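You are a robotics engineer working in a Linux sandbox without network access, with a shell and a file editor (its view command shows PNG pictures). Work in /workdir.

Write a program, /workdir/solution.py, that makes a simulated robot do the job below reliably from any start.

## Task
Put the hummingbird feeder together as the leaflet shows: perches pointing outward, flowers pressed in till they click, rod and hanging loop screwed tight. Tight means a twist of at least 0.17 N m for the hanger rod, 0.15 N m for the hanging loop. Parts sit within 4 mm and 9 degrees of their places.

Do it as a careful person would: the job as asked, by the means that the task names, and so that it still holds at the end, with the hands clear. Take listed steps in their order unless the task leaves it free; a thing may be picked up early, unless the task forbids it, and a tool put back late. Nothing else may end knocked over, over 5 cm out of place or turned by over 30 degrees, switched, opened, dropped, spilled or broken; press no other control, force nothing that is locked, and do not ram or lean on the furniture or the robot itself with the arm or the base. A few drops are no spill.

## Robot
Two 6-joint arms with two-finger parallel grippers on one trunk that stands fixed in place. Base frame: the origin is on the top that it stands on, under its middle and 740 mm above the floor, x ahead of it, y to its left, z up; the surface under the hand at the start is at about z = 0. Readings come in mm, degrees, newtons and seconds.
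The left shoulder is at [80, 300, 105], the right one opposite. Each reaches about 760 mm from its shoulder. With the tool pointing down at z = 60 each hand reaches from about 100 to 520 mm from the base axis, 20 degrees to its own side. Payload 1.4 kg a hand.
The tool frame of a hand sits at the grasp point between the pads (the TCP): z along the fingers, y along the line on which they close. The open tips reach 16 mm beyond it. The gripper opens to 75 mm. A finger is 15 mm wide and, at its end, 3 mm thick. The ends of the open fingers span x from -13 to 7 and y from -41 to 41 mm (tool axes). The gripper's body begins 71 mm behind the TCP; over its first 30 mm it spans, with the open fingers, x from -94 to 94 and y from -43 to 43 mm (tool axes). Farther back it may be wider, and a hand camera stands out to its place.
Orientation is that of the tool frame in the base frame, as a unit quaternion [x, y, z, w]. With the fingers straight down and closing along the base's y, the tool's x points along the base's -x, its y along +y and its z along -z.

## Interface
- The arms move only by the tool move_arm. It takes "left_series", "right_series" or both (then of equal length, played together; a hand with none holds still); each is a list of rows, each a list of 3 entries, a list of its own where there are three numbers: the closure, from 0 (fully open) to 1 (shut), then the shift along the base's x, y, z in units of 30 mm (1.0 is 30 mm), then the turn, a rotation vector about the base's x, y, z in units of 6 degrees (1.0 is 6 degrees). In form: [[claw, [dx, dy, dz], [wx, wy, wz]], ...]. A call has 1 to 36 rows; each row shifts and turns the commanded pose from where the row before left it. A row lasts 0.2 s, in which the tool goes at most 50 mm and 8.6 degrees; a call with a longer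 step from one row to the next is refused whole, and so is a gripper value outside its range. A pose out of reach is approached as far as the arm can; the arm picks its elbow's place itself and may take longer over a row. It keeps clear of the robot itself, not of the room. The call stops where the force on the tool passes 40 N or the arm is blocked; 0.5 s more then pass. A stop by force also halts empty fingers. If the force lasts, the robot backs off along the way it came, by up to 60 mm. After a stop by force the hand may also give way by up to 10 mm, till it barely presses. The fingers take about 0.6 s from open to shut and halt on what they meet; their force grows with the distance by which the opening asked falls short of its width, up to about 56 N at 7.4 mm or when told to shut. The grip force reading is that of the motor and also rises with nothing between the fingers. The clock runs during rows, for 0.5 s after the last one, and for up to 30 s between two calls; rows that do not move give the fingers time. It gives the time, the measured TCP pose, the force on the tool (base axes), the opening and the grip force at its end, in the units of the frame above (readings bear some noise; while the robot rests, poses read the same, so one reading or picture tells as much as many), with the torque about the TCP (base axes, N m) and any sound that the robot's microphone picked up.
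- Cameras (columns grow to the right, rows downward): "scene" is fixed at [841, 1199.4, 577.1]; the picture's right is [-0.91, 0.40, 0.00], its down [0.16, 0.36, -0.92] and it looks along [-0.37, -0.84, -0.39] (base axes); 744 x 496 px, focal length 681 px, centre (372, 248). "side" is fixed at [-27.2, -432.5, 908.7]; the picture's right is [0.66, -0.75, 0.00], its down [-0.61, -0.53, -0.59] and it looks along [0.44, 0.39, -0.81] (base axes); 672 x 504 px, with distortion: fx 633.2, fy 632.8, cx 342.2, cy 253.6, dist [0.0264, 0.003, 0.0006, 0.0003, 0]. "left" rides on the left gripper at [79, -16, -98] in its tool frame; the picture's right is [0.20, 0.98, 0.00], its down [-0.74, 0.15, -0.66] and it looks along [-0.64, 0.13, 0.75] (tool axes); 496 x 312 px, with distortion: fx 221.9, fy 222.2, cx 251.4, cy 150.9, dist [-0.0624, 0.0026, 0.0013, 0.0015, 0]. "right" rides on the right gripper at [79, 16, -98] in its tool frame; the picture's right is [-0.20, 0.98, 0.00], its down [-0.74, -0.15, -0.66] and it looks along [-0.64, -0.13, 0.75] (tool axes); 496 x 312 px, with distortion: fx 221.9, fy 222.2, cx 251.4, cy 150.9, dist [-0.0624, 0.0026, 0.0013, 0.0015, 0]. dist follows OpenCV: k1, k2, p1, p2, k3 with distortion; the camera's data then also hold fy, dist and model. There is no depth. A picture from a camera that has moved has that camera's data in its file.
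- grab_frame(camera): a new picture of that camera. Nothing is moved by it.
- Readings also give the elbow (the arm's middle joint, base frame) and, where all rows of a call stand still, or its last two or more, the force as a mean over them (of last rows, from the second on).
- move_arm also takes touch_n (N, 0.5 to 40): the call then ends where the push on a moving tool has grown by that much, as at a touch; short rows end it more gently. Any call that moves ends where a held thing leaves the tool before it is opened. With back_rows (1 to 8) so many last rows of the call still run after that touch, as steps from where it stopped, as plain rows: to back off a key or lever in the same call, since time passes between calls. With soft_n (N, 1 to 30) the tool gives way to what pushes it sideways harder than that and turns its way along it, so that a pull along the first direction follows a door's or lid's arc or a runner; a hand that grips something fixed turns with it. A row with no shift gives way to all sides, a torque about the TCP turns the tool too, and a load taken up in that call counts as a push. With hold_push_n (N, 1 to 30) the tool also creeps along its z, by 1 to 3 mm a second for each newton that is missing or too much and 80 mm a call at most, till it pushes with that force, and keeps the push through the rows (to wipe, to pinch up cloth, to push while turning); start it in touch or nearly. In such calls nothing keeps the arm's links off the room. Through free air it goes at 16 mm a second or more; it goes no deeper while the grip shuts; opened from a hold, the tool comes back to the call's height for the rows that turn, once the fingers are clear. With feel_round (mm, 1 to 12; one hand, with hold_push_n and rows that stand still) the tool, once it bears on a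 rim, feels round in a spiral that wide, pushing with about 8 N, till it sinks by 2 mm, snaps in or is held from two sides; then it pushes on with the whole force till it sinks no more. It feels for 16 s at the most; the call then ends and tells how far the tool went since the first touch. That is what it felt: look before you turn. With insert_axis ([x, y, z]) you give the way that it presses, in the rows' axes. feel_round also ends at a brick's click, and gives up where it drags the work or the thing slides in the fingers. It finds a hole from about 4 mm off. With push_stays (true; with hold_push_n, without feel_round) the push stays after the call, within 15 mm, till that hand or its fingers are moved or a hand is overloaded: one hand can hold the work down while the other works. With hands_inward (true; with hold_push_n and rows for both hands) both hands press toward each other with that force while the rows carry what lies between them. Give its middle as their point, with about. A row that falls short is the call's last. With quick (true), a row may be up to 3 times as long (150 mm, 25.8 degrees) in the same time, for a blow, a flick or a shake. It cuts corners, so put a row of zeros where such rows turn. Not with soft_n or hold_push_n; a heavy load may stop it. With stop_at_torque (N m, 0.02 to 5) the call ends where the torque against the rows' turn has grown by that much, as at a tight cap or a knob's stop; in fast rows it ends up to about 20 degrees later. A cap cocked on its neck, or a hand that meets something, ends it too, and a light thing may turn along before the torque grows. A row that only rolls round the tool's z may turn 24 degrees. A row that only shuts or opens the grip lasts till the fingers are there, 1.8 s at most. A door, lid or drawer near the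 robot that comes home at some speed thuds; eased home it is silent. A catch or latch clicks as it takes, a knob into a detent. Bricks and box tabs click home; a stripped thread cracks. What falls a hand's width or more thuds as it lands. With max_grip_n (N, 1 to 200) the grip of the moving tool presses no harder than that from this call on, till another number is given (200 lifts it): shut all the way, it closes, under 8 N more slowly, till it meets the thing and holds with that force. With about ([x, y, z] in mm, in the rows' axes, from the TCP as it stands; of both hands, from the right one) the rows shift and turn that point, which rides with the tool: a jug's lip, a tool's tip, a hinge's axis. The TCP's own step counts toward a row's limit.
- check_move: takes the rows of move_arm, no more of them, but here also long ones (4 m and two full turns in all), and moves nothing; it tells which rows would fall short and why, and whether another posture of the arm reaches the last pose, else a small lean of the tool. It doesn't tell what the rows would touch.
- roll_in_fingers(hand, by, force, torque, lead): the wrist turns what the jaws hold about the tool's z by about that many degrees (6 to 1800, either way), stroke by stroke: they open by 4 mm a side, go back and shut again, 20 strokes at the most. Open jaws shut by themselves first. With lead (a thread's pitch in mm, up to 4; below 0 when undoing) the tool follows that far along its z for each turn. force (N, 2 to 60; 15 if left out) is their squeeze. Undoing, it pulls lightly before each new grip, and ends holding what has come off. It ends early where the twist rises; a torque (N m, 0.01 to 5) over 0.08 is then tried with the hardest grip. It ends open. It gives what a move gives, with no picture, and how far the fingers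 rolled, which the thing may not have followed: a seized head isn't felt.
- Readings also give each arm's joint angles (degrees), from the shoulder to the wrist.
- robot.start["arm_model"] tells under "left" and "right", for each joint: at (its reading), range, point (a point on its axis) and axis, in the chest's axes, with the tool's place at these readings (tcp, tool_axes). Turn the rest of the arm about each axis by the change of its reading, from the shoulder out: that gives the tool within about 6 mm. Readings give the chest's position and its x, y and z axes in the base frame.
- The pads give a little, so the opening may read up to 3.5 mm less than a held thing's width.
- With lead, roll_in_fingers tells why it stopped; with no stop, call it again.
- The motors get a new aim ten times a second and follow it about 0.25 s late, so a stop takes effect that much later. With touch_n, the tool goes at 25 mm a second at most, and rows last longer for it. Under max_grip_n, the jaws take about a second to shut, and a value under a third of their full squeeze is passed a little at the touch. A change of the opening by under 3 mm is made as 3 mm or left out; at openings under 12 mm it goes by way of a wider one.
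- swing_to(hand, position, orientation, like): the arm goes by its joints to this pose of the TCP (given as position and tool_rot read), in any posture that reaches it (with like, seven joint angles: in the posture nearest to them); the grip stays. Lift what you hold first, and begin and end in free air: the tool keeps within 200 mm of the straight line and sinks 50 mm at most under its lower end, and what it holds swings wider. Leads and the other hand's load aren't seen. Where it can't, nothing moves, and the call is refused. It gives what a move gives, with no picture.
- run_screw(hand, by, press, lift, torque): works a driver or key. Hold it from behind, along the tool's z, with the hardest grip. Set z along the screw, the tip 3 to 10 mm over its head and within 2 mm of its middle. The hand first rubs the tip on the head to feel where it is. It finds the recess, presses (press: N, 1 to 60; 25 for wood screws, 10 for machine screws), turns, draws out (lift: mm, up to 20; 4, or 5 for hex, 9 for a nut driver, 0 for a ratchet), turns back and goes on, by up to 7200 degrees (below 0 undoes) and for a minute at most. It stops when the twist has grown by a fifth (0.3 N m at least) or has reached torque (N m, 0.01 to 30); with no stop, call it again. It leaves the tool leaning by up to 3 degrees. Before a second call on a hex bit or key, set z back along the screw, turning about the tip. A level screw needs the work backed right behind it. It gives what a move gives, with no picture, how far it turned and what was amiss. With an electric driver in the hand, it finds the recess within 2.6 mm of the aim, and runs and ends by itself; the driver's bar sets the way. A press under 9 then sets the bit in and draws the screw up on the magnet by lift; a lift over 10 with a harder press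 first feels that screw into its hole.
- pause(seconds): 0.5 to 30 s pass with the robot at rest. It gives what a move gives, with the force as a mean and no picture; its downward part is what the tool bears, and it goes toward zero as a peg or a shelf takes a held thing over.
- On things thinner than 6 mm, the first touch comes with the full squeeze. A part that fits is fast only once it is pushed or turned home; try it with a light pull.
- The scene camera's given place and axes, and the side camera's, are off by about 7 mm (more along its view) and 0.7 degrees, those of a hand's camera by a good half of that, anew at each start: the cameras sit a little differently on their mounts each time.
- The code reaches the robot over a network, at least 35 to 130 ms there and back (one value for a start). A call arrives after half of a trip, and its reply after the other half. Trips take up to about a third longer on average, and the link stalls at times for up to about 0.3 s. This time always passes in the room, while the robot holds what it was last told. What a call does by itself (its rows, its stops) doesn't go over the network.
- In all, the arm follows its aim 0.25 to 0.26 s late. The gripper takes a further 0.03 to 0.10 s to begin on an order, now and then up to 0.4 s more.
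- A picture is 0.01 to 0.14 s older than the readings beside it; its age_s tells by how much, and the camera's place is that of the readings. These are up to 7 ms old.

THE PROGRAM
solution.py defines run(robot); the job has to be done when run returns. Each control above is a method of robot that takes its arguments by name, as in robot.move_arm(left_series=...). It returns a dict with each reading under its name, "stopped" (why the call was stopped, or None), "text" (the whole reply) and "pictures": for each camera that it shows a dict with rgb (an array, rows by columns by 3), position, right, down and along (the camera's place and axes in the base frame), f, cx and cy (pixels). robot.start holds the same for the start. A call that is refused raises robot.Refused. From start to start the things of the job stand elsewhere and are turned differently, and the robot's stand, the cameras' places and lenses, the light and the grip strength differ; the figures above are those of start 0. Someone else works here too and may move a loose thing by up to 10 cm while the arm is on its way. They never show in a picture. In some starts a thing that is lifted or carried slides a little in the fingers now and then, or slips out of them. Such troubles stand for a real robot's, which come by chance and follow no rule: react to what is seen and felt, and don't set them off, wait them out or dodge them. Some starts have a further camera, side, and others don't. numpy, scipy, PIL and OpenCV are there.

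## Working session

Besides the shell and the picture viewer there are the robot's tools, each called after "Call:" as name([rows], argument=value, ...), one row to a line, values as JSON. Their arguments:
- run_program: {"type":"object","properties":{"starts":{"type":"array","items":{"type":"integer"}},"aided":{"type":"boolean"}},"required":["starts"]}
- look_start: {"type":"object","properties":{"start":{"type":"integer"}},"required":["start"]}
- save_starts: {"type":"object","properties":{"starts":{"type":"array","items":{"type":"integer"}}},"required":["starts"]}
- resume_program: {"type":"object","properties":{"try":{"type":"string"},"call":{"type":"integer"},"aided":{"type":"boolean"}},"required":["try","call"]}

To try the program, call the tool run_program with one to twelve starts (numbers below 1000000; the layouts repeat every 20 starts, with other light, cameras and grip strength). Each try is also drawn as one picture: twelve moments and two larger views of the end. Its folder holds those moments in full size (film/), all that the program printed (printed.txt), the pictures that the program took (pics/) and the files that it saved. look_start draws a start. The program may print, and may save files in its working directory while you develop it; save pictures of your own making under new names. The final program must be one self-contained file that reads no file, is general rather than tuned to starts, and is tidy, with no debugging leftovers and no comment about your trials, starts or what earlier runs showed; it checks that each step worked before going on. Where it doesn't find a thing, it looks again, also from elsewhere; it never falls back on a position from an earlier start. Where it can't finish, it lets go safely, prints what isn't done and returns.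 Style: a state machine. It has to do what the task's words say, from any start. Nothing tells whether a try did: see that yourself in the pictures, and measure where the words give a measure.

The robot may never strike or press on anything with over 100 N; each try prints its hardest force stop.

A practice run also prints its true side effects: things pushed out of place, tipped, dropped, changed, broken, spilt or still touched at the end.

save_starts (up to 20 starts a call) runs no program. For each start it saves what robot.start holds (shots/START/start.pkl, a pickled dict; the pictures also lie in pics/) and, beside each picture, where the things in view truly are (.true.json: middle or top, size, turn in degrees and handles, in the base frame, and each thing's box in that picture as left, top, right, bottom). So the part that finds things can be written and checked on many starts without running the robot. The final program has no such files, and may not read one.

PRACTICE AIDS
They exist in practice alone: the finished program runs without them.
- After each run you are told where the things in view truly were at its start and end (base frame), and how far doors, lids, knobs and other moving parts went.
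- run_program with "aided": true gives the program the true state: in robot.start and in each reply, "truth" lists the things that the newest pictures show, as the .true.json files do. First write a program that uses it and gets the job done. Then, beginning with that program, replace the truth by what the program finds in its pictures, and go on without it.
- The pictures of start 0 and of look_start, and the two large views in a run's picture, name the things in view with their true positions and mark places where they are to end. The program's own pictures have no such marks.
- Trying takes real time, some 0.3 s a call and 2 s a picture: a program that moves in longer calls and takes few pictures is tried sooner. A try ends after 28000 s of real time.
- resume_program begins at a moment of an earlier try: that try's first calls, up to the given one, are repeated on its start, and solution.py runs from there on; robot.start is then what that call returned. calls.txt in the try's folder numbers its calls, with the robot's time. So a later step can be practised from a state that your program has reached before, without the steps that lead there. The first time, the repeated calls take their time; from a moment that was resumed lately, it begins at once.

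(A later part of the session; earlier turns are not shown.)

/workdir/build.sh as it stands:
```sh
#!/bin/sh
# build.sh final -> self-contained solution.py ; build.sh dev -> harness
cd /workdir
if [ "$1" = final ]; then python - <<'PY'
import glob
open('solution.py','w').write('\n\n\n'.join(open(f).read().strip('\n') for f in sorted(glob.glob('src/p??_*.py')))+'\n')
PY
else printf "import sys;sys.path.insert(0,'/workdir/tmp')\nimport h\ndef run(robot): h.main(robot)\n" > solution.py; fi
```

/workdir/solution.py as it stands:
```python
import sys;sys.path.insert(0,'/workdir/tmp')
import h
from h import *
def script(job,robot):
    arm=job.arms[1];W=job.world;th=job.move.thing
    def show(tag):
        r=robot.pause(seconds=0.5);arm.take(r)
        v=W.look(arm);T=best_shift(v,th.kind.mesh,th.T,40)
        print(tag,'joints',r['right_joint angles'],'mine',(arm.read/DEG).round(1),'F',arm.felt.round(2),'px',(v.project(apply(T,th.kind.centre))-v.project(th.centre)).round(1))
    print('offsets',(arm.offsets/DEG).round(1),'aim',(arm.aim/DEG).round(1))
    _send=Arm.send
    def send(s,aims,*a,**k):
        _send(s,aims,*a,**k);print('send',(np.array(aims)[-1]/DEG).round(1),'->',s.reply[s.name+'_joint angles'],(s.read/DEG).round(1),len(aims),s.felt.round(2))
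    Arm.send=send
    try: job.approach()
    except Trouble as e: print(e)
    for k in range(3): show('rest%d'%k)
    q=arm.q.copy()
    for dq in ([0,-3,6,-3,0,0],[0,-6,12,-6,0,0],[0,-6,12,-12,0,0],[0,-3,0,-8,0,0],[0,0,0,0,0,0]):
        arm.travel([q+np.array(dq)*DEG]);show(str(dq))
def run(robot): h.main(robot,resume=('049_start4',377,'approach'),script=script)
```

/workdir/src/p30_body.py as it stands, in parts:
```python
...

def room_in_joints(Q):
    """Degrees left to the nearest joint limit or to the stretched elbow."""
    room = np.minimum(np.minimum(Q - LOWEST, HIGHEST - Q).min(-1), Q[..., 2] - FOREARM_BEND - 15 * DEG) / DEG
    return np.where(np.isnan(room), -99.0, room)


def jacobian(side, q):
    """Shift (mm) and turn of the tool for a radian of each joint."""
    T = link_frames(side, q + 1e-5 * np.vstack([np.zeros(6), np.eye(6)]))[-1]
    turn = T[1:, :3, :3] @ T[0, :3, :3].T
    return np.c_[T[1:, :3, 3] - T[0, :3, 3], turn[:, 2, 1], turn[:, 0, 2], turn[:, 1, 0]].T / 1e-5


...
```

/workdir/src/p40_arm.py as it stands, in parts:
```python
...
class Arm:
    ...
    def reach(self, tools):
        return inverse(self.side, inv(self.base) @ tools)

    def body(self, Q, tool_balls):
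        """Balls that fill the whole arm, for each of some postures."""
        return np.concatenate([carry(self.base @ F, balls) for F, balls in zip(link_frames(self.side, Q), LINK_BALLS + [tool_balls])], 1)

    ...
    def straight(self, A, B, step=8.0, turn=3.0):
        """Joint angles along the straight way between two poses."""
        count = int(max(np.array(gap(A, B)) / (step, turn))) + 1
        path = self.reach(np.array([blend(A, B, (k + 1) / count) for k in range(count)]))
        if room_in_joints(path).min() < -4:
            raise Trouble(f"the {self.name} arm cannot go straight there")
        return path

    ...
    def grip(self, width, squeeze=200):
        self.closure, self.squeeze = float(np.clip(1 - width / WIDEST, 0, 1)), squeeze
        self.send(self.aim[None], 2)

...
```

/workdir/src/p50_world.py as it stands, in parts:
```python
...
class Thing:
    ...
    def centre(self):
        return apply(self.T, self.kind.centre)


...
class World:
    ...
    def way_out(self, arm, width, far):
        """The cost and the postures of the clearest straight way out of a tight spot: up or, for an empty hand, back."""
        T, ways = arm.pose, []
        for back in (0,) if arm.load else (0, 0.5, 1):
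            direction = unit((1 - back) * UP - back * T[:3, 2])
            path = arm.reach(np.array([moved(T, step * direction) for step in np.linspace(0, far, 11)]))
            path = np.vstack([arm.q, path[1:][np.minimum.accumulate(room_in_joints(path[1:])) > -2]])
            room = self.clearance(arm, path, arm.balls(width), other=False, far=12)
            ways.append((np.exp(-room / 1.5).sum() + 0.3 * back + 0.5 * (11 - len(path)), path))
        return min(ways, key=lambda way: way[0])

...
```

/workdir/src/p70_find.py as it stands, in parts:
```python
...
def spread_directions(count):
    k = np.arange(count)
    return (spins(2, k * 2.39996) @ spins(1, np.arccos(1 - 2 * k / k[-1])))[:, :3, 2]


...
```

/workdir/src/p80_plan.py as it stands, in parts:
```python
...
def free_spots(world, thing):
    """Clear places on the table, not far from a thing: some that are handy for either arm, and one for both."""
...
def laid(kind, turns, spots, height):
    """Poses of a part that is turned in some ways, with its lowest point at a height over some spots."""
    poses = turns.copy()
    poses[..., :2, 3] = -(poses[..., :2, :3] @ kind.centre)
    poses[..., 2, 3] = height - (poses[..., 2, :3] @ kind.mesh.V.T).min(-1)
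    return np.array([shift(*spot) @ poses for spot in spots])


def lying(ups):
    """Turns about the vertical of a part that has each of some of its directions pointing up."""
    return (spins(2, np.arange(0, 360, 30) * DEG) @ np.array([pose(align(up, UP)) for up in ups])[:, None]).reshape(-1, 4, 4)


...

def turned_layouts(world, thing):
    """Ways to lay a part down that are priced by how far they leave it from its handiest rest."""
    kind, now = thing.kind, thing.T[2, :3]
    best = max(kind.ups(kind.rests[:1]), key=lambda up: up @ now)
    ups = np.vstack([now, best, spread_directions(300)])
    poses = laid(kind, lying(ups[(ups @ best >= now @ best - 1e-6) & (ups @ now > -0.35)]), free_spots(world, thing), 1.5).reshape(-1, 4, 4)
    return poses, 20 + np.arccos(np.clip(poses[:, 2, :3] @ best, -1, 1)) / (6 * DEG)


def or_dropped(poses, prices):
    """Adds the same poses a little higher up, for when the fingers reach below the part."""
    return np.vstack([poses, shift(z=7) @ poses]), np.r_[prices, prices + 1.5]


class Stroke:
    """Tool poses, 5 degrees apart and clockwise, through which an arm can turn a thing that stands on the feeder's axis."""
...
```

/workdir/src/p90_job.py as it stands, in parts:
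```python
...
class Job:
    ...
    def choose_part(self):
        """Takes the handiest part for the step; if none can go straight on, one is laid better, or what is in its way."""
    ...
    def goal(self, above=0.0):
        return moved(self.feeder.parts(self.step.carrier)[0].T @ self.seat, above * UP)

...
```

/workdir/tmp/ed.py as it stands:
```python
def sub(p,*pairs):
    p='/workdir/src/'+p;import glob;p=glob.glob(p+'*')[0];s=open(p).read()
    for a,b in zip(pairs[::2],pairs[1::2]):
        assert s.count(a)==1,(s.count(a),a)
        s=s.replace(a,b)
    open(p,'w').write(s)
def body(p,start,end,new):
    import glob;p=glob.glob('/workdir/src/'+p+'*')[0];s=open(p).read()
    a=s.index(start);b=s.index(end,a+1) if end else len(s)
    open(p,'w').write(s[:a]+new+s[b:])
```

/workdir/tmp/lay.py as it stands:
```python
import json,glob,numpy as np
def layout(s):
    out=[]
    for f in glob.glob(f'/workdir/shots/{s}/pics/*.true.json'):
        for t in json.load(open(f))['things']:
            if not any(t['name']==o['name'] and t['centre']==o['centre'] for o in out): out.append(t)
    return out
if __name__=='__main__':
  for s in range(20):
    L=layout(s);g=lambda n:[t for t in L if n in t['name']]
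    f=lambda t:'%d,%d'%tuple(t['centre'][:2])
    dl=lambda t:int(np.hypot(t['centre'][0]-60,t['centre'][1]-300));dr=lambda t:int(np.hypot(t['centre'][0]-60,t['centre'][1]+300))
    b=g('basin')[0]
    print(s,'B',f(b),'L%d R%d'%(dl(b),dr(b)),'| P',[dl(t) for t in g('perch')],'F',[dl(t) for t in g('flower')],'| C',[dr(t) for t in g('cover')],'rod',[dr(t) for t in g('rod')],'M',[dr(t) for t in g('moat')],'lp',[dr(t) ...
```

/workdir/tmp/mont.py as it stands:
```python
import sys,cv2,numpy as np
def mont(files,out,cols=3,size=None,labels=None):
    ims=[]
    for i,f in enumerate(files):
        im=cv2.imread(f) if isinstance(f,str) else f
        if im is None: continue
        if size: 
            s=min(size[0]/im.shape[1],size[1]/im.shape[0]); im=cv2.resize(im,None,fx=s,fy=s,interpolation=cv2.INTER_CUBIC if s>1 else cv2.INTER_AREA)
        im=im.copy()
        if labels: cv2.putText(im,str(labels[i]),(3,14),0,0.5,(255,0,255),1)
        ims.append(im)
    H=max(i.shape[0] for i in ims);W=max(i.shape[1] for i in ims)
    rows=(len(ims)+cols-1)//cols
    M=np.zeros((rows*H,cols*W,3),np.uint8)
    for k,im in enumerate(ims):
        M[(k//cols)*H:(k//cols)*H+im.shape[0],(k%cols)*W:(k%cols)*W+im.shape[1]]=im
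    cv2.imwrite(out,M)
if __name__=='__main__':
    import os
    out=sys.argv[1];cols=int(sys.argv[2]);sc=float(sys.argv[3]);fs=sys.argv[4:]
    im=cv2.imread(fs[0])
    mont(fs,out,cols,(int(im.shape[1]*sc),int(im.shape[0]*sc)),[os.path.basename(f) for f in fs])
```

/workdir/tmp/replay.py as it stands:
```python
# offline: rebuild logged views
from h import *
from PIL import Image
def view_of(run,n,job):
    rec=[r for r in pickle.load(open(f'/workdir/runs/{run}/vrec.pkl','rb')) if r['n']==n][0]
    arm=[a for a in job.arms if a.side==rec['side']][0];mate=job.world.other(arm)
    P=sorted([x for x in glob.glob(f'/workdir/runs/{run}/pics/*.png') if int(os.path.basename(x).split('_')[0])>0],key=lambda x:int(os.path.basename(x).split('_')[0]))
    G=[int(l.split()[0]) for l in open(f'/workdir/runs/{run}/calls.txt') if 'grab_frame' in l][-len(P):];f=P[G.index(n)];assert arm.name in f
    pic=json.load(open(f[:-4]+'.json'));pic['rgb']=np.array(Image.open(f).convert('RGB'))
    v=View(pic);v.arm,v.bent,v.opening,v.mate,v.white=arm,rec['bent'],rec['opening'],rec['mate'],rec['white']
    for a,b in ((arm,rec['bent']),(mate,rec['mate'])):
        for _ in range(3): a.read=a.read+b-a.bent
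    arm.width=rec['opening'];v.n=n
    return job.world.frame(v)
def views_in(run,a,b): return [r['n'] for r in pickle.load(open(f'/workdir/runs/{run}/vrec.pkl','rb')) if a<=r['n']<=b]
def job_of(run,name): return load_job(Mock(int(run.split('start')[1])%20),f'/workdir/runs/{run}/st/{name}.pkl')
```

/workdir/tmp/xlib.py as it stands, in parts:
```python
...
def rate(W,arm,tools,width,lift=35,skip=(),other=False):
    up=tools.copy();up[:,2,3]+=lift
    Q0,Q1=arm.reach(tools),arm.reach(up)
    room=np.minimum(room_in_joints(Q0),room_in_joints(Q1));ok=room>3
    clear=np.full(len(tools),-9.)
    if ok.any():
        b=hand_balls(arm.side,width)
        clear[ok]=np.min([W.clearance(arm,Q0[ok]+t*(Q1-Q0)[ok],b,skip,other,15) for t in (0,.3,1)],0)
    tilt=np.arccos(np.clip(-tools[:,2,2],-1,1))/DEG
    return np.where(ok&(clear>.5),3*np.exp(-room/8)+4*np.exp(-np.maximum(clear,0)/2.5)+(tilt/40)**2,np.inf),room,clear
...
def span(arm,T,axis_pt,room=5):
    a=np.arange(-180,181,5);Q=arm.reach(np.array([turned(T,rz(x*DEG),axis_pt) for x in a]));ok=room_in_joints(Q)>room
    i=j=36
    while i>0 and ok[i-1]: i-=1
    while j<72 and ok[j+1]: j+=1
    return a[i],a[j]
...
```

```bash
cd /workdir/tmp && cat > e50.py <<'EOF'
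from ed import *
body('p30','def room_in_joints','def jacobian','')
sub('p40','''    def body(self, Q, tool_balls):''','''    def room(self, Q):
        """Degrees left to the nearest joint limit, true or as read, or to the stretched elbow, near which the readings mislead."""
        room = np.minimum(Q - LOWEST - np.maximum(self.offsets, 0), HIGHEST + np.minimum(self.offsets, 0) - Q).min(-1)
        room = np.minimum(room, (Q[..., 2] - FOREARM_BEND - 24 * DEG) / 2) / DEG
        return np.where(np.isnan(room), -99.0, room)

    def body(self, Q, tool_balls):''','room_in_joints(path)','self.room(path)')
import re,glob
for p in ('p50','p60','p80','p90'):
    f=glob.glob(f'/workdir/src/{p}*')[0];s=open(f).read();open(f,'w').write(s.replace('room_in_joints(','arm.room('))
body('p80','def turned_layouts','def or_dropped','''def turned_layouts(world, thing):
    """Ways to lay a part down, priced by how handy the rest is that it will settle into, and by how far it has to tip for that."""
    kind, now = thing.kind, thing.T[2, :3]
    rests = kind.ups(kind.rests)
    ups = np.vstack([now, rests, spread_directions(300)])
    between = np.arccos(np.clip(ups @ ups[:len(rests) + 1].T, -1, 1)) / DEG
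    tipping, unhandy = between[:, 1:], np.arccos(np.clip(rests @ kind.ups(kind.rests[:1]).T, -1, 1)).min(1) / DEG
    settles = (tipping - 20 * (tipping[0] < 20)).argmin(1)
    prices = 20 + unhandy[settles] / 4 + tipping[np.arange(len(ups)), settles] / 6
    useful = (prices <= prices[0]) & (between[:, 0] < 110)
    poses = laid(kind, lying(ups[useful]), free_spots(world, thing), 1.5)
    return poses.reshape(-1, 4, 4), np.tile(np.repeat(prices[useful], 12), len(poses))


''')
EOF
python e50.py; cd ..; grep -n "def lying" -A3 src/p80*; cat tmp/dev.py | head -20; cat > tmp/s10.py <<'EOF'
from replay import *
for a in sys.argv[1:]:
    run,name=a.split(':');job=job_of(run,name);t=time.time()
    job.choose_part();m=job.move
    print(a,m.thing.kind.name,m.thing.centre.round(),m.thing.T[2,:3].round(2),m.arm.name,'mount' if m.mounts else 'lay','w',m.grip.width,'cost %.1f'%m.cost,'tilts %d %d'%tuple(np.arccos(-(T@m.tool)[2,2])/DEG for T in (m.thing.T,m.goal)),'to',m.goal[:3,3].round(),'up',m.goal[2,:3].round(2),'q',(m.arm.reach(m.thing.T@m.tool)/DEG).round(),'%.1fs'%(time.time()-t))
EOF
cd tmp; python s10.py 049_start5:175_choose_part 049_start5:197_choose_part 049_start5:220_choose_part 049_start5:244_choose_part 049_start4:377_choose_part
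```

```text
161:def lying(ups):
162-    """Turns about the vertical of a part that has each of some of its directions pointing up."""
163-    return (spins(2, np.arange(0, 360, 30) * DEG) @ np.array([pose(align(up, UP)) for up in ups])[:, None]).reshape(-1, 4, 4)
164-
import sys,glob,pickle,time,json,os
sys.path.insert(0,'/workdir/tmp')
for _f in sorted(glob.glob('/workdir/src/p[0-9][0-9]_*.py')): exec(compile(open(_f).read(),_f,'exec'))
from mont import mont
np.set_printoptions(precision=2,suppress=True,linewidth=200)
def overlay(view,items,half=None,size=380,gam=0.7,centre=None,others=None):
    """items: list of (mesh,T)"""
    outs=[Outline(view,m,T,others,500) for m,T in items]
    px=np.vstack([o.pixel for o in outs])
    if centre is None: centre=(px.min(0)+px.max(0))/2 if len(px) else view.centre
    if half is None: half=(px.max(0)-px.min(0)).max()/2+8 if len(px) else 100
    s=size/2/half
    M=np.array([[s,0,(half-centre[0])*s],[0,s,(half-centre[1])*s]],float)
    im=cv2.warpAffine(np.ascontiguousarray(view.rgb[:,:,::-1]),M,(size,size),flags=cv2.INTER_CUBIC)
    im=(255*(np.clip(im,0,255)/255.)**gam).astype(np.uint8)
    for o in outs:
        for p,b in zip(o.pixel,o.border()):
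            q=(p-centre+half)*s
            cv2.circle(im,(int(q[0]*16),int(q[1]*16)),14,(255,0,255) if b else (255,255,0),-1,cv2.LINE_AA,4)
    return im
049_start5:175_choose_part perch [304. 229.  15.] [ 0. -0. -1.] left lay w 13.3 cost 54.8 tilts 0 56 to [ 298. -221.   32.] up [ 0.08  0.83 -0.55] q [-14.   6. 124.  51.  -0. -30.] 0.5s
049_start5:197_choose_part perch [135.  58.  15.] [ 0. -0. -1.] right lay w 13.3 cost 55.5 tilts 0 64 to [ 301. -241.   35.] up [-0.05 -0.9  -0.43] q [78. 29. 93. 58.  1. 20.] 0.6s
049_start5:220_choose_part perch [ 320. -242.   15.] [ 0.  0. -1.] right lay w 13.3 cost 39.5 tilts 30 51 to [151.  53.  44.] up [-0.96  0.23 -0.16] q [-4. 36. 96. 75. 16. 29.] 0.5s
049_start5:244_choose_part perch [246. 132.  14.] [ 0.36 -0.93 -0.01] left lay w 5.7 cost 18.0 tilts 36 65 to [162.  56.   4.] up [-0.42 -0.32  0.85] q [-19.  21. 114.  67. -30. -52.] 0.5s
049_start4:377_choose_part flower [ 504. -122.   10.] [-0.  0.  1.] right mount w 30 cost 2.6 tilts 22 22 to [262. -69.  30.] up [-0.  0.  1.] q [21. 41. 71. 45. -3.  6.] 0.1s
```

```bash
cd /workdir && sed -i 's/room_in_joints(Q0)/arm.room(Q0)/; s/room_in_joints(Q1)/arm.room(Q1)/; s/room_in_joints(Q)/arm.room(Q)/' tmp/xlib.py && ./build.sh final && python -c "import ast;ast.parse(open('solution.py').read())" && python -c "
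import solution" && wc solution.py
```

```text
  2548  16290 128475 solution.py
```

Call:
run_program(starts=[26,31,55,36,38,39], aided=false)

```text
start 26: the program ran to its end; ended at 1685 s after 768 calls; force stops 0; side effects: none; picture: runs/051_start26/film.png
truly, at the start (base frame, mm): feeder basin middle [300.0, -100.0, 34.0], turned -179.0 degrees; feeder cover middle [298.0, -327.0, 10.0], turned 166.0 degrees; bird perch middle [161.0, 143.0, 6.0], turned -176.0 degrees; bird perch middle [290.0, 375.0, 6.0], turned 138.0 degrees; bird perch middle [488.0, 157.0, 6.0], turned 40.0 degrees; bird perch middle [286.0, 261.0, 6.0], turned 100.0 degrees; ant moat middle [502.0, -250.0, 10.0], turned 60.0 degrees; feeding flower middle [485.0, 4.0, 11.0], turned 46.0 degrees; feeding flower middle [401.0, 48.0, 11.0], turned -66.0 degrees; feeding flower middle [497.0, 304.0, 11.0], turned -63.0 degrees; feeding flower middle [310.0, 87.0, 11.0], turned -53.0 degrees; hanger rod middle [470.0, -310.0, 66.0], turned -90.0 degrees; hanging loop middle [546.0, -397.0, 8.0], turned -120.0 degrees; leaflet middle [658.0, 2.0, 133.0], turned -89.0 degrees
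truly, at the end (base frame, mm): feeder basin middle [241.0, -33.0, 34.0], turned -162.0 degrees; feeder cover middle [241.0, -34.0, 44.0], turned -162.0 degrees; bird perch middle [146.0, -64.0, 24.0], turned -162.0 degrees; bird perch middle [271.0, -129.0, 24.0], turned -72.0 degrees; bird perch middle [210.0, 62.0, 24.0], turned 108.0 degrees; bird perch middle [337.0, -3.0, 24.0], turned 18.0 degrees; ant moat middle [241.0, -33.0, 139.0], turned 91.0 degrees; feeding flower middle [256.0, -81.0, 40.0], turned -179.0 degrees; feeding flower middle [193.0, -49.0, 40.0], turned -69.0 degrees; feeding flower middle [288.0, -18.0, 40.0], turned -70.0 degrees; feeding flower middle [225.0, 14.0, 40.0], turned -55.0 degrees; hanger rod middle [241.0, -33.0, 107.0], turned -70.0 degrees; hanging loop middle [242.0, -33.0, 174.0], turned 6.0 degrees
approach: the basin is not as it was seen
perch 1 is on
perch 2 is on
perch 3 is on
perch 4 is on
cover 1 is on
flower 1 is on
flower 2 is on
flower 3 is on
flower 4 is on
rod 1 is on
rod is tight, at about 0.25 N m
moat 1 is on
line_up: the right arm was stopped: stopped in row 9 (right hand): the held thing left the tool; the commanded pose is now the measured one
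loop 1 is on
loop is tight, at about 0.36 N m
the feeder is together

start 31: the program ran to its end; ended at 2023 s after 995 calls; force stops 0; side effects: none; picture: runs/051_start31/film.png
truly, at the start (base frame, mm): feeder basin middle [291.0, -22.0, 34.0], turned 92.0 degrees; feeder cover middle [244.0, -241.0, 10.0], turned -83.0 degrees; bird perch middle [442.0, 220.0, 6.0], turned -63.0 degrees; bird perch middle [162.0, 115.0, 6.0], turned -81.0 degrees; bird perch middle [527.0, 326.0, 6.0], turned 79.0 degrees; bird perch middle [160.0, 299.0, 6.0], turned 98.0 degrees; ant moat middle [393.0, -447.0, 10.0], turned 80.0 degrees; feeding flower middle [363.0, 419.0, 11.0], turned -165.0 degrees; feeding flower middle [383.0, 374.0, 10.0], turned 164.0 degrees; feeding flower middle [264.0, 338.0, 10.0], turned 81.0 degrees; feeding flower middle [240.0, 153.0, 11.0], turned 47.0 degrees; hanger rod middle [420.0, -260.0, 66.0], turned -90.0 degrees; hanging loop middle [449.0, -321.0, 14.0], turned -33.0 degrees; leaflet middle [588.0, 52.0, 133.0], turned -88.0 degrees
truly, at the end (base frame, mm): feeder basin middle [290.0, -22.0, 34.0], turned 91.0 degrees; feeder cover middle [290.0, -21.0, 44.0], turned 1.0 degrees; bird perch middle [391.0, -20.0, 24.0], turned 1.0 degrees; bird perch middle [292.0, -122.0, 24.0], turned -89.0 degrees; bird perch middle [288.0, 79.0, 24.0], turned 91.0 degrees; bird perch middle [190.0, -23.0, 24.0], turned -179.0 degrees; ant moat middle [290.0, -23.0, 139.0], turned 133.0 degrees; feeding flower middle [240.0, -22.0, 40.0], turned 143.0 degrees; feeding flower middle [340.0, -20.0, 40.0], turned 56.0 degrees; feeding flower middle [291.0, -71.0, 40.0], turned -93.0 degrees; feeding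 flower middle [289.0, 29.0, 40.0], turned 43.0 degrees; hanger rod middle [290.0, -22.0, 107.0], turned -75.0 degrees; hanging loop middle [290.0, -22.0, 174.0], turned 162.0 degrees
perch 1 is on
perch 2 is on
approach: the perch is not as it was seen
perch 3 is on
perch 4 is on
grasp: the cover is not as it was seen
cover 1 is on
flower 1 is on
flower 2 is on
flower 3 is on
flower 4 is on
rod 1 is on
rod is tight, at about 0.41 N m
moat 1 is on
loop 1 is on
loop is tight, at about 0.36 N m
the feeder is together

start 55: the program ran to its end; ended at 1601 s after 745 calls; force stops 0; side effects: none; picture: runs/051_start55/film.png
truly, at the start (base frame, mm): feeder basin middle [369.0, -38.0, 34.0], turned -84.0 degrees; feeder cover middle [220.0, -280.0, 10.0], turned -99.0 degrees; bird perch middle [475.0, 265.0, 6.0], turned 86.0 degrees; bird perch middle [289.0, 104.0, 6.0], turned -6.0 degrees; bird perch middle [129.0, 188.0, 6.0], turned -42.0 degrees; bird perch middle [203.0, 347.0, 6.0], turned 71.0 degrees; ant moat middle [209.0, -116.0, 10.0], turned -155.0 degrees; feeding flower middle [255.0, 404.0, 11.0], turned 63.0 degrees; feeding flower middle [204.0, 169.0, 11.0], turned 7.0 degrees; feeding flower middle [189.0, -36.0, 11.0], turned -101.0 degrees; feeding flower middle [383.0, 101.0, 11.0], turned 88.0 degrees; hanger rod middle [420.0, -260.0, 66.0], turned -90.0 degrees; hanging loop middle [472.0, -438.0, 8.0], turned 128.0 degrees; leaflet middle [590.0, -29.0, 133.0], turned -91.0 degrees
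truly, at the end (base frame, mm): feeder basin middle [308.0, -31.0, 34.0], turned -113.0 degrees; feeder cover middle [307.0, -31.0, 44.0], turned -22.0 degrees; bird perch middle [269.0, -123.0, 24.0], turned -113.0 degrees; bird perch middle [346.0, 62.0, 24.0], turned 67.0 degrees; bird perch middle [215.0, 8.0, 24.0], turned 157.0 degrees; bird perch middle [400.0, -69.0, 24.0], turned -23.0 degrees; ant moat middle [308.0, -31.0, 139.0], turned -111.0 degrees; feeding flower middle [261.0, -12.0, 40.0], turned 34.0 degrees; feeding flower middle [326.0, 15.0, 40.0], turned 8.0 degrees; feeding flower middle [288.0, -77.0, 40.0], turned -109.0 degrees; feeding flower middle [354.0, -50.0, 40.0], turned 94.0 degrees; hanger rod middle [308.0, -31.0, 107.0], turned -77.0 degrees; hanging loop middle [308.0, -30.0, 174.0], turned 63.0 degrees
approach: the basin is not as it was seen
perch 1 is on
perch 2 is on
perch 3 is on
perch 4 is on
cover 1 is on
flower 1 is on
flower 2 is on
flower 3 is on
flower 4 is on
rod 1 is on
rod is tight, at about 0.50 N m
moat 1 is on
approach: the loop is not as it was seen
loop 1 is on
loop is tight, at about 0.36 N m
the feeder is together

start 36: the program ran to its end; ended at 1890 s after 947 calls; force stops 0; side effects: none; picture: runs/051_start36/film.png
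truly, at the start (base frame, mm): feeder basin middle [416.0, 5.0, 34.0], turned -117.0 degrees; feeder cover middle [307.0, -334.0, 10.0], turned -125.0 degrees; bird perch middle [431.0, 509.0, 6.0], turned -116.0 degrees; bird perch middle [222.0, -10.0, 6.0], turned -18.0 degrees; bird perch middle [106.0, 150.0, 6.0], turned -172.0 degrees; bird perch middle [312.0, 430.0, 6.0], turned -72.0 degrees; ant moat middle [550.0, -387.0, 10.0], turned -75.0 degrees; feeding flower middle [351.0, 142.0, 10.0], turned -17.0 degrees; feeding flower middle [219.0, 134.0, 11.0], turned -156.0 degrees; feeding flower middle [254.0, 337.0, 11.0], turned 70.0 degrees; feeding flower middle [511.0, 370.0, 11.0], turned -69.0 degrees; hanger rod middle [470.0, -210.0, 66.0], turned -90.0 degrees; hanging loop middle [564.0, -284.0, 8.0], turned 76.0 degrees; leaflet middle [660.0, -22.0, 133.0], turned -90.0 degrees
truly, at the end (base frame, mm): feeder basin middle [338.0, -4.0, 34.0], turned -123.0 degrees; feeder cover middle [337.0, -4.0, 44.0], turned -32.0 degrees; bird perch middle [283.0, -88.0, 24.0], turned -123.0 degrees; bird perch middle [422.0, -59.0, 24.0], turned -33.0 degrees; bird perch middle [254.0, 51.0, 24.0], turned 147.0 degrees; bird perch middle [393.0, 80.0, 24.0], turned 57.0 degrees; ant moat middle [338.0, -4.0, 139.0], turned -57.0 degrees; feeding flower middle [380.0, -31.0, 40.0], turned -19.0 degrees; feeding flower middle [295.0, 23.0, 40.0], turned -162.0 degrees; feeding flower middle [364.0, 38.0, 40.0], turned 54.0 degrees; feeding flower middle [311.0, -46.0, 40.0], turned -133.0 degrees; hanger rod middle [338.0, -4.0, 107.0], turned -100.0 degrees; hanging loop middle [338.0, -3.0, 174.0], turned 63.0 degrees
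perch 1 is on
approach: the right arm was stopped: right hand out of reach, approached as far as the arm can
perch 2 is on
perch 3 is on
perch 4 is on
cover 1 is on
flower 1 is on
flower 2 is on
flower 3 is on
flower 4 is on
rod 1 is on
tighten: the rod is not tight yet
tighten: the rod is not tight yet
tighten: the rod is not tight yet
tighten: the rod is not tight yet
tighten: the rod is not tight yet
rod is tight, at about 0.37 N m
moat 1 is on
loop 1 is on
loop is tight, at about 0.36 N m
the feeder is together

start 38: the program ran to its end; ended at 1673 s after 760 calls; force stops 0; side effects: none; picture: runs/051_start38/film.png
truly, at the start (base frame, mm): feeder basin middle [381.0, -61.0, 34.0], turned -13.0 degrees; feeder cover middle [232.0, -403.0, 10.0], turned 19.0 degrees; bird perch middle [205.0, 286.0, 6.0], turned -45.0 degrees; bird perch middle [496.0, 338.0, 6.0], turned -138.0 degrees; bird perch middle [412.0, 350.0, 6.0], turned -39.0 degrees; bird perch middle [565.0, 201.0, 6.0], turned 44.0 degrees; ant moat middle [329.0, -227.0, 10.0], turned -139.0 degrees; feeding flower middle [297.0, 185.0, 11.0], turned 80.0 degrees; feeding flower middle [465.0, 268.0, 11.0], turned -76.0 degrees; feeding flower middle [281.0, 94.0, 11.0], turned -1.0 degrees; feeding flower middle [490.0, 113.0, 11.0], turned 47.0 degrees; hanger rod middle [470.0, -310.0, 66.0], turned -90.0 degrees; hanging loop middle [556.0, -391.0, 8.0], turned 50.0 degrees; leaflet middle [609.0, -86.0, 133.0], turned -89.0 degrees
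truly, at the end (base frame, mm): feeder basin middle [240.0, -30.0, 34.0], turned 16.0 degrees; feeder cover middle [240.0, -30.0, 44.0], turned 107.0 degrees; bird perch middle [268.0, -127.0, 24.0], turned -74.0 degrees; bird perch middle [144.0, -58.0, 24.0], turned -164.0 degrees; bird perch middle [336.0, -2.0, 24.0], turned 16.0 degrees; bird perch middle [212.0, 66.0, 24.0], turned 106.0 degrees; ant moat middle [240.0, -30.0, 139.0], turned -79.0 degrees; feeding flower middle [225.0, 18.0, 40.0], turned 73.0 degrees; feeding flower middle [288.0, -16.0, 40.0], turned -86.0 degrees; feeding flower middle [192.0, -44.0, 40.0], turned 2.0 degrees; feeding flower middle [254.0, -78.0, 40.0], turned -178.0 degrees; hanger rod middle [240.0, -30.0, 107.0], turned -72.0 degrees; hanging loop middle [240.0, -30.0, 174.0], turned 69.0 degrees
perch 1 is on
perch 2 is on
perch 3 is on
perch 4 is on
cover 1 is on
flower 1 is on
flower 2 is on
flower 3 is on
flower 4 is on
rod 1 is on
rod is tight, at about 0.50 N m
grasp: the right arm was stopped: stopped in row 9 (right hand): the held thing left the tool; the commanded pose is now the measured one
moat 1 is on
loop 1 is on
loop is tight, at about 0.36 N m
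the feeder is together

start 39: the program ran to its end; ended at 1639 s after 790 calls; force stops 0; side effects: none; picture: runs/051_start39/film.png
truly, at the start (base frame, mm): feeder basin middle [423.0, -85.0, 34.0], turned -109.0 degrees; feeder cover middle [230.0, -308.0, 10.0], turned -91.0 degrees; bird perch middle [207.0, 180.0, 6.0], turned -13.0 degrees; bird perch middle [272.0, 170.0, 6.0], turned -100.0 degrees; bird perch middle [312.0, 92.0, 6.0], turned -112.0 degrees; bird perch middle [149.0, 74.0, 6.0], turned 169.0 degrees; ant moat middle [384.0, -481.0, 10.0], turned 5.0 degrees; feeding flower middle [482.0, 239.0, 11.0], turned -95.0 degrees; feeding flower middle [234.0, -42.0, 11.0], turned 109.0 degrees; feeding flower middle [370.0, 358.0, 11.0], turned -151.0 degrees; feeding flower middle [466.0, 161.0, 11.0], turned 123.0 degrees; hanger rod middle [470.0, -310.0, 66.0], turned -90.0 degrees; hanging loop middle [498.0, -257.0, 8.0], turned -8.0 degrees; leaflet middle [677.0, -102.0, 133.0], turned -90.0 degrees
truly, at the end (base frame, mm): feeder basin middle [330.0, -28.0, 34.0], turned -142.0 degrees; feeder cover middle [330.0, -28.0, 44.0], turned -52.0 degrees; bird perch middle [409.0, 34.0, 24.0], turned 38.0 degrees; bird perch middle [392.0, -107.0, 24.0], turned -52.0 degrees; bird perch middle [251.0, -90.0, 24.0], turned -142.0 degrees; bird perch middle [268.0, 51.0, 24.0], turned 128.0 degrees; ant moat middle [330.0, -28.0, 139.0], turned 57.0 degrees; feeding flower middle [369.0, 3.0, 40.0], turned -124.0 degrees; feeding flower middle [290.0, -59.0, 40.0], turned 106.0 degrees; feeding flower middle [299.0, 11.0, 40.0], turned 179.0 degrees; feeding flower middle [361.0, -67.0, 40.0], turned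 92.0 degrees; hanger rod middle [330.0, -28.0, 107.0], turned -86.0 degrees; hanging loop middle [330.0, -28.0, 174.0], turned -153.0 degrees
approach: the basin is not as it was seen
perch 1 is on
perch 2 is on
perch 3 is on
perch 4 is on
cover 1 is on
flower 1 is on
flower 2 is on
flower 3 is on
flower 4 is on
rod 1 is on
rod is tight, at about 0.50 N m
moat 1 is on
loop 1 is on
loop is tight, at about 0.36 N m
the feeder is together
```

```bash
cd /workdir && wc -l solution.py && ls runs | tail -8 && cp solution.py tmp/solution_051.py && cp -r src tmp/src_bak_051 && wc -l runs/051_start36/calls.txt && ls runs/051_start36/film
```

```text
2548 solution.py
049_start9
050_start4
051_start26
051_start31
051_start36
051_start38
051_start39
051_start55
947 runs/051_start36/calls.txt
00_0s.png
01_63s.png
02_105s.png
03_210s.png
04_290s.png
05_455s.png
06_628s.png
07_910s.png
08_1067s.png
09_1317s.png
10_1543s.png
11_1890s.png
```

View /workdir/runs/051_start36/film.png

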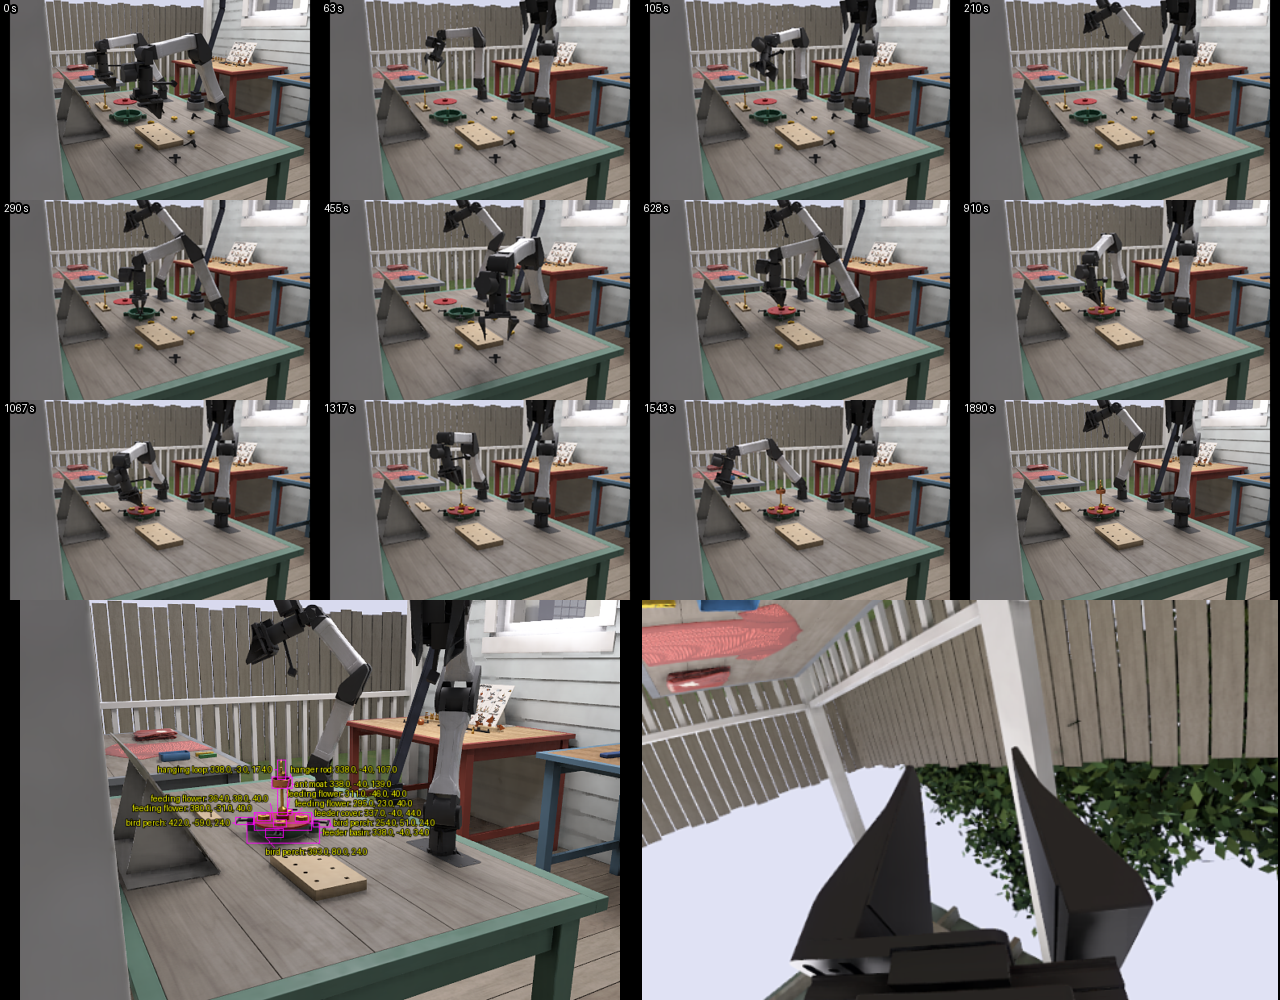

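```bash
cd /workdir && awk '$2>900 && $2<1480' runs/051_start36/calls.txt | awk '{printf "%s:%s:%s ", $1, $2, substr($4,1,1) (($5!="")?"*":"")} END {print ""}' | fold -w 220; grep -v "move_arm$\|grab_frame$\|swing_to$" runs/051_start36/calls.txt | head -20 | cut -c1-200
```

```text
436:900.6:m 437:901.9:m 438:903.3:m 439:904.5:m 440:904.6:g 441:906.3:m 442:909.5:m 443:910.7:m 444:913.5:m 445:913.6:g 446:915.3:m 447:916.6:m 448:918.0:m 449:919.4:m 450:919.5:g 451:921.2:m 452:922.4:m 453:923.8:m 454:
925.0:m 455:925.1:g 456:927.0:m 457:928.2:m 458:929.6:m 459:929.7:g 460:930.6:m 461:931.8:m 462:933.2:m 463:934.9:m 464:940.1:m 465:941.7:m 466:943.1:m 467:946.3:m 468:948.0:m 469:948.8:s 470:950.4:m 471:953.6:m 472:954.
4:s 473:955.7:m 474:960.2:m 475:960.3:g 476:963.0:m 477:964.8:m 478:967.2:m 479:968.6:m 480:971.1:m 481:971.2:g 482:973.3:m 483:977.1:m 484:978.5:m 485:980.9:m 486:981.0:g 487:982.9:m 488:984.2:m 489:985.6:m 490:987.1:m 
491:987.2:g 492:989.0:m 493:990.3:m 494:991.7:m 495:993.1:m 496:993.2:g 497:995.1:m 498:996.3:m 499:997.7:m 500:997.8:g 501:998.8:m 502:1000.0:m 503:1001.4:m 504:1003.0:m 505:1006.8:m 506:1008.5:m 507:1009.9:m 508:1013.1
:m 509:1014.7:m 510:1015.5:s 511:1017.2:m 512:1020.4:m 513:1021.2:s 514:1022.5:m 515:1026.8:m 516:1026.9:g 517:1029.6:m 518:1031.2:m 519:1033.6:m 520:1035.0:m 521:1037.5:m 522:1037.6:g 523:1039.5:m 524:1043.3:m 525:1044.
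7:m 526:1047.1:m 527:1047.2:g 528:1049.1:m 529:1052.9:m 530:1054.5:m 531:1057.0:m 532:1057.0:g 533:1058.9:m 534:1062.7:m 535:1064.2:m 536:1066.6:m 537:1066.7:g 538:1068.4:m 539:1072.2:m 540:1073.6:m 541:1076.0:m 542:1076
.2:g 543:1078.0:m 544:1081.8:m 545:1083.3:m 546:1085.7:m 547:1085.8:g 548:1087.5:m 549:1088.8:m 550:1090.3:m 551:1091.7:m 552:1091.8:g 553:1093.7:m 554:1094.8:m 555:1096.3:m 556:1097.5:m 557:1097.6:g 558:1099.3:m 559:110
0.5:m 560:1101.9:m 561:1102.0:g 562:1102.9:m 563:1104.1:m 564:1105.5:m 565:1107.1:m 566:1111.1:m 567:1112.8:m 568:1114.2:m 569:1117.4:m 570:1119.0:m 571:1119.8:s 572:1121.5:m 573:1124.7:m 574:1125.5:s 575:1126.8:m 576:11
31.1:m 577:1131.2:g 578:1133.8:m 579:1136.0:m 580:1138.5:m 581:1139.9:m 582:1142.3:m 583:1142.4:g 584:1144.5:m 585:1147.9:m 586:1149.3:m 587:1151.7:m 588:1151.8:g 589:1153.7:m 590:1157.9:m 591:1159.4:m 592:1161.8:m 593:1
161.9:g 594:1163.6:m 595:1167.0:m 596:1168.4:m 597:1170.8:m 598:1171.0:g 599:1172.8:m 600:1177.0:m 601:1178.5:m 602:1180.9:m 603:1181.0:g 604:1182.7:m 605:1186.9:m 606:1188.1:m 607:1190.5:m 608:1190.6:g 609:1192.3:m 610:
1196.1:m 611:1197.5:m 612:1200.0:m 613:1200.1:g 614:1201.9:m 615:1206.1:m 616:1207.5:m 617:1210.1:m 618:1210.2:g 619:1211.9:m 620:1213.2:m 621:1214.6:m 622:1216.0:m 623:1216.1:g 624:1218.0:m 625:1219.2:m 626:1220.6:m 627
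:1221.9:m 628:1222.0:g 629:1223.9:m 630:1225.1:m 631:1226.5:m 632:1226.6:g 633:1227.5:m 634:1228.7:m 635:1230.1:m 636:1231.7:m 637:1235.8:m 638:1237.4:m 639:1238.8:m 640:1242.0:m 641:1243.7:m 642:1244.5:s 643:1246.1:m 64
4:1249.3:m 645:1250.1:s 646:1251.4:m 647:1255.8:m 648:1256.0:g 649:1258.6:m 650:1260.4:m 651:1262.8:m 652:1264.3:m 653:1266.7:m 654:1266.8:g 655:1268.7:m 656:1272.5:m 657:1273.9:m 658:1276.3:m 659:1276.4:g 660:1278.3:m 6
61:1279.7:m 662:1281.2:m 663:1282.6:m 664:1282.7:g 665:1284.5:m 666:1285.8:m 667:1287.2:m 668:1288.7:m 669:1288.8:g 670:1290.4:m 671:1291.6:m 672:1293.0:m 673:1293.1:g 674:1294.0:m 675:1295.2:m 676:1296.6:m 677:1298.2:m 
678:1302.2:m 679:1303.8:m 680:1305.2:m 681:1308.5:m 682:1310.1:m 683:1310.9:s 684:1312.5:m 685:1315.8:m 686:1316.6:s 687:1317.8:m 688:1322.3:m 689:1322.4:g 690:1325.1:m 691:1326.7:m 692:1329.1:m 693:1330.5:m 694:1333.0:m
 695:1333.1:g 696:1335.0:m 697:1338.4:m 698:1339.8:m 699:1342.2:m 700:1342.3:g 701:1344.0:m 702:1347.8:m 703:1349.2:m 704:1351.7:m 705:1351.8:g 706:1353.6:m 707:1358.2:m 708:1359.7:m 709:1362.1:m 710:1362.2:g 711:1363.9:
m 712:1368.1:m 713:1369.5:m 714:1371.9:m 715:1372.0:g 716:1373.9:m 717:1377.4:m 718:1378.8:m 719:1381.2:m 720:1381.3:g 721:1383.2:m 722:1387.0:m 723:1388.5:m 724:1390.9:m 725:1391.0:g 726:1392.8:m 727:1396.3:m 728:1397.7
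:m 729:1400.2:m 730:1400.3:g 731:1402.2:m 732:1406.0:m 733:1407.4:m 734:1409.8:m 735:1409.9:g 736:1411.6:m 737:1415.4:m 738:1416.8:m 739:1419.3:m 740:1419.4:g 741:1421.2:m 742:1424.6:m 743:1426.0:m 744:1428.5:m 745:1428.
6:g 746:1430.5:m 747:1434.3:m 748:1435.5:m 749:1438.0:m 750:1438.1:g 751:1440.0:m 752:1443.2:m 753:1444.6:m 754:1444.7:g 755:1446.8:m 756:1448.2:m 757:1449.6:m 758:1451.2:m 759:1456.4:m 760:1458.0:m 761:1459.5:m 762:1462
.7:m 763:1464.3:m 764:1468.6:m 765:1468.7:g 766:1470.1:m 767:1472.3:m 768:1472.5:g 769:1474.7:m 770:1476.6:m 771:1478.0:m 
```

```bash
cd /workdir && for r in runs/048_start* runs/049_start*; do echo "== $r"; awk '/^tighten/{f=1;print;next} /^[a-z]/{f=0} f&&/swing|grip|truth|STOP|TROUBLE/' $r/log.txt | grep -v "^   grip 4[06]" | cut -c1-130 | head -8; done 2>&1 | head -110
```

```text
== runs/048_start12
tighten call 632 t 1350
   swing to 80 at 78 F [ 2.3 -0.4 -0.1] Mz -0.05 z 75.7
   swing to 74 at 74 F [-2.5  0.7 -0.7] Mz 0.05 z 77.5
   grip 0 -> 23.0 g 57.1
  STOP stopped in row 15 (left hand): the torque grew by the amount asked; the commanded pose is now the measured one
  truth [303.0, 47.0, 107.0] -97.0 0 mine [300.5  49.3 108.1] rod-basin 179 loop-rod 63 basin 84
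tighten call 771 t 1665
   swing to 20 at 20 F [-1.2  2.1 -2.1] Mz 0.01 z 193.9
== runs/048_start13
tighten call 556 t 1224
   swing to -170 at -170 F [-0.6  1.6  0.4] Mz -0.04 z 75.6
   swing to -176 at -173 F [ 0.4 -1.9 -1. ] Mz 0.07 z 75.2
   grip 0 -> 23.0 g 58.9
   swing to -206 at -202 F [-1.  -2.7  9.9] Mz 0.41 z 74.8
  truth [191.0, -62.0, 107.0] -55.0 0 mine [190.  -61.  106.6] rod-basin 31 loop-rod 244 basin -86
tighten call 716 t 1574
   swing to 22 at 22 F [0.6 1.7 1.2] Mz 0.00 z 198.7
== runs/048_start14
tighten call 691 t 1383
   swing to 65 at 65 F [3.4 0.  1. ] Mz -0.04 z 75.8
   swing to 59 at 60 F [-1.9  0.9 -0.8] Mz 0.03 z 75.7
   grip 0 -> 22.8 g 60.1
   swing to 29 at 32 F [-3.3  1.9  8.8] Mz 0.42 z 75.0
  truth [199.0, 49.0, 107.0] -69.0 0 mine [199.1  48.7 108.6] rod-basin 285 loop-rod 60 basin 6
tighten call 865 t 1767
   swing to -18 at -17 F [ 0.7  1.8 -1.7] Mz -0.05 z 195.4
== runs/048_start17
tighten call 572 t 1259
   swing to 70 at 69 F [ 2.1 -1.2  0.8] Mz -0.01 z 74.7
   swing to 64 at 65 F [-2.3  0.9 -1. ] Mz 0.03 z 72.7
   grip 0 -> 22.8 g 53.7
   swing to 34 at 36 F [-1.7  0.9  7.5] Mz 0.33 z 72.5
  truth [250.0, 22.0, 107.0] -73.0 0 mine [249.7  21.4 108.6] rod-basin 348 loop-rod 53 basin -61
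tighten call 695 t 1556
   swing to 92 at 92 F [-1.9 -1.8 -1.7] Mz -0.03 z 197.8
== runs/048_start2
tighten call 570 t 1222
   swing to 180 at 178 F [0.6 3.7 1. ] Mz -0.04 z 75.4
   swing to 174 at 174 F [-0.3 -2.8 -0.7] Mz 0.02 z 76.3
   grip 0 -> 22.9 g 58.0
  STOP stopped in row 11 (right hand): the torque grew by the amount asked; the commanded pose is now the measured one
  truth [259.0, -18.0, 107.0] -76.0 0 mine [258.6 -18.5 108. ] rod-basin 250 loop-rod 353 basin 34
tighten call 697 t 1493
   swing to 18 at 18 F [0.7 2.3 2.2] Mz -0.05 z 197.8
== runs/048_start8
tighten call 693 t 1521
   swing to 180 at 180 F [1.  2.7 0.4] Mz -0.02 z 73.8
   swing to 174 at 176 F [-0.7 -2.8 -0.5] Mz 0.03 z 72.7
   grip 0 -> 22.8 g 53.9
  STOP stopped in row 16 (right hand): the torque grew by the amount asked; the commanded pose is now the measured one
  truth [271.0, 10.0, 107.0] -83.0 0 mine [269.4  11.2 107.9] rod-basin 64 loop-rod 188 basin -147
tighten call 856 t 1916
   swing to 94 at 93 F [-2.2 -1.2 -1.2] Mz -0.07 z 188.3
== runs/049_start10
tighten call 586 t 1170
   swing to -15 at -15 F [-2.5 -4.  -1.2] Mz -0.06 z 76.1
   swing to -21 at -19 F [2.7 2.9 0.4] Mz 0.08 z 77.3
   grip 0 -> 22.7 g 54.6
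  STOP stopped in row 16 (right hand): the torque grew by the amount asked; the commanded pose is now the measured one
  truth [270.0, 7.0, 107.0] -71.0 0 mine [271.2   6.6 106.9] rod-basin 349 loop-rod 245 basin -60
tighten call 701 t 1447
   swing to 45 at 46 F [0.5 2.4 2. ] Mz -0.03 z 198.3
== runs/049_start3
tighten call 647 t 1286
   swing to 165 at 166 F [ 1.3  3.  -0.1] Mz -0.05 z 78.1
   swing to 159 at 161 F [-1.5 -2.9 -0.8] Mz 0.02 z 77.9
   grip 0 -> 22.9 g 57.2
   swing to 129 at 132 F [-2.5 -1.9  8.9] Mz 0.17 z 77.3
  TROUBLE the rod is not tight yet
tighten call 664 t 1320
   swing to 165 at 165 F [-1.6 -2.3 -0.9] Mz -0.02 z 75.6
== runs/049_start4
tighten call 702 t 1557
   swing to -5 at -4 F [-2.6 -2.6 -1.7] Mz -0.07 z 72.7
   swing to -11 at -9 F [2.8 2.4 0.5] Mz 0.05 z 74.7
   grip 0 -> 22.9 g 54.1
   swing to -41 at -36 F [1.1 0.6 9.4] Mz 0.39 z 74.4
  truth [257.0, -28.0, 107.0] -66.0 0 mine [255.7 -28.6 107.5] rod-basin 292 loop-rod 285 basin 2
tighten call 896 t 1949
   swing to 80 at 80 F [-1.8 -0.1 -2.7] Mz -0.03 z 199.8
== runs/049_start5
tighten call 690 t 1409
   swing to -25 at -25 F [-3.3 -2.6 -1.2] Mz -0.01 z 77.0
   swing to -31 at -30 F [3.4 2.3 0.4] Mz 0.01 z 78.6
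   grip 0 -> 23.1 g 55.0
   swing to -61 at -59 F [ 2.5  1.1 12.8] Mz 0.38 z 77.2
  truth [328.0, 8.0, 107.0] -87.0 0 mine [327.1   9.  107.4] rod-basin 15 loop-rod 227 basin -102
tighten call 826 t 1742
   swing to -55 at -55 F [ 2.1 -1.   1.9] Mz -0.07 z 190.8
== runs/049_start7
tighten call 568 t 1218
   swing to 70 at 70 F [ 2.3 -0.7  0.9] Mz 0.01 z 77.2
   swing to 64 at 66 F [-2.1  0.9 -0.6] Mz 0.04 z 75.6
   grip 0 -> 23.2 g 50.6
   swing to 34 at 38 F [-2.4  0.9  8.7] Mz 0.50 z 74.6
  truth [247.0, 21.0, 107.0] -79.0 0 mine [247.7  22.8 108.4] rod-basin 329 loop-rod 80 basin -48
tighten call 716 t 1537
   swing to 90 at 90 F [-2.1 -1.2 -2.1] Mz -0.03 z 199.1
== runs/049_start9
tighten call 725 t 1436
   swing to -30 at -30 F [-2.8 -2.1 -0.4] Mz -0.04 z 75.8
   swing to -36 at -34 F [3.9 2.5 0.1] Mz 0.02 z 77.8
   grip 0 -> 22.9 g 54.0
   swing to -66 at -63 F [ 2.7  1.1 10.2] Mz 0.34 z 76.6
  truth [326.0, 18.0, 107.0] -86.0 0 mine [325.7  18.5 107.5] rod-basin 200 loop-rod 332 basin 74
tighten call 943 t 1849
   swing to 73 at 72 F [-1.8 -1.8 -2.5] Mz -0.05 z 200.5
```

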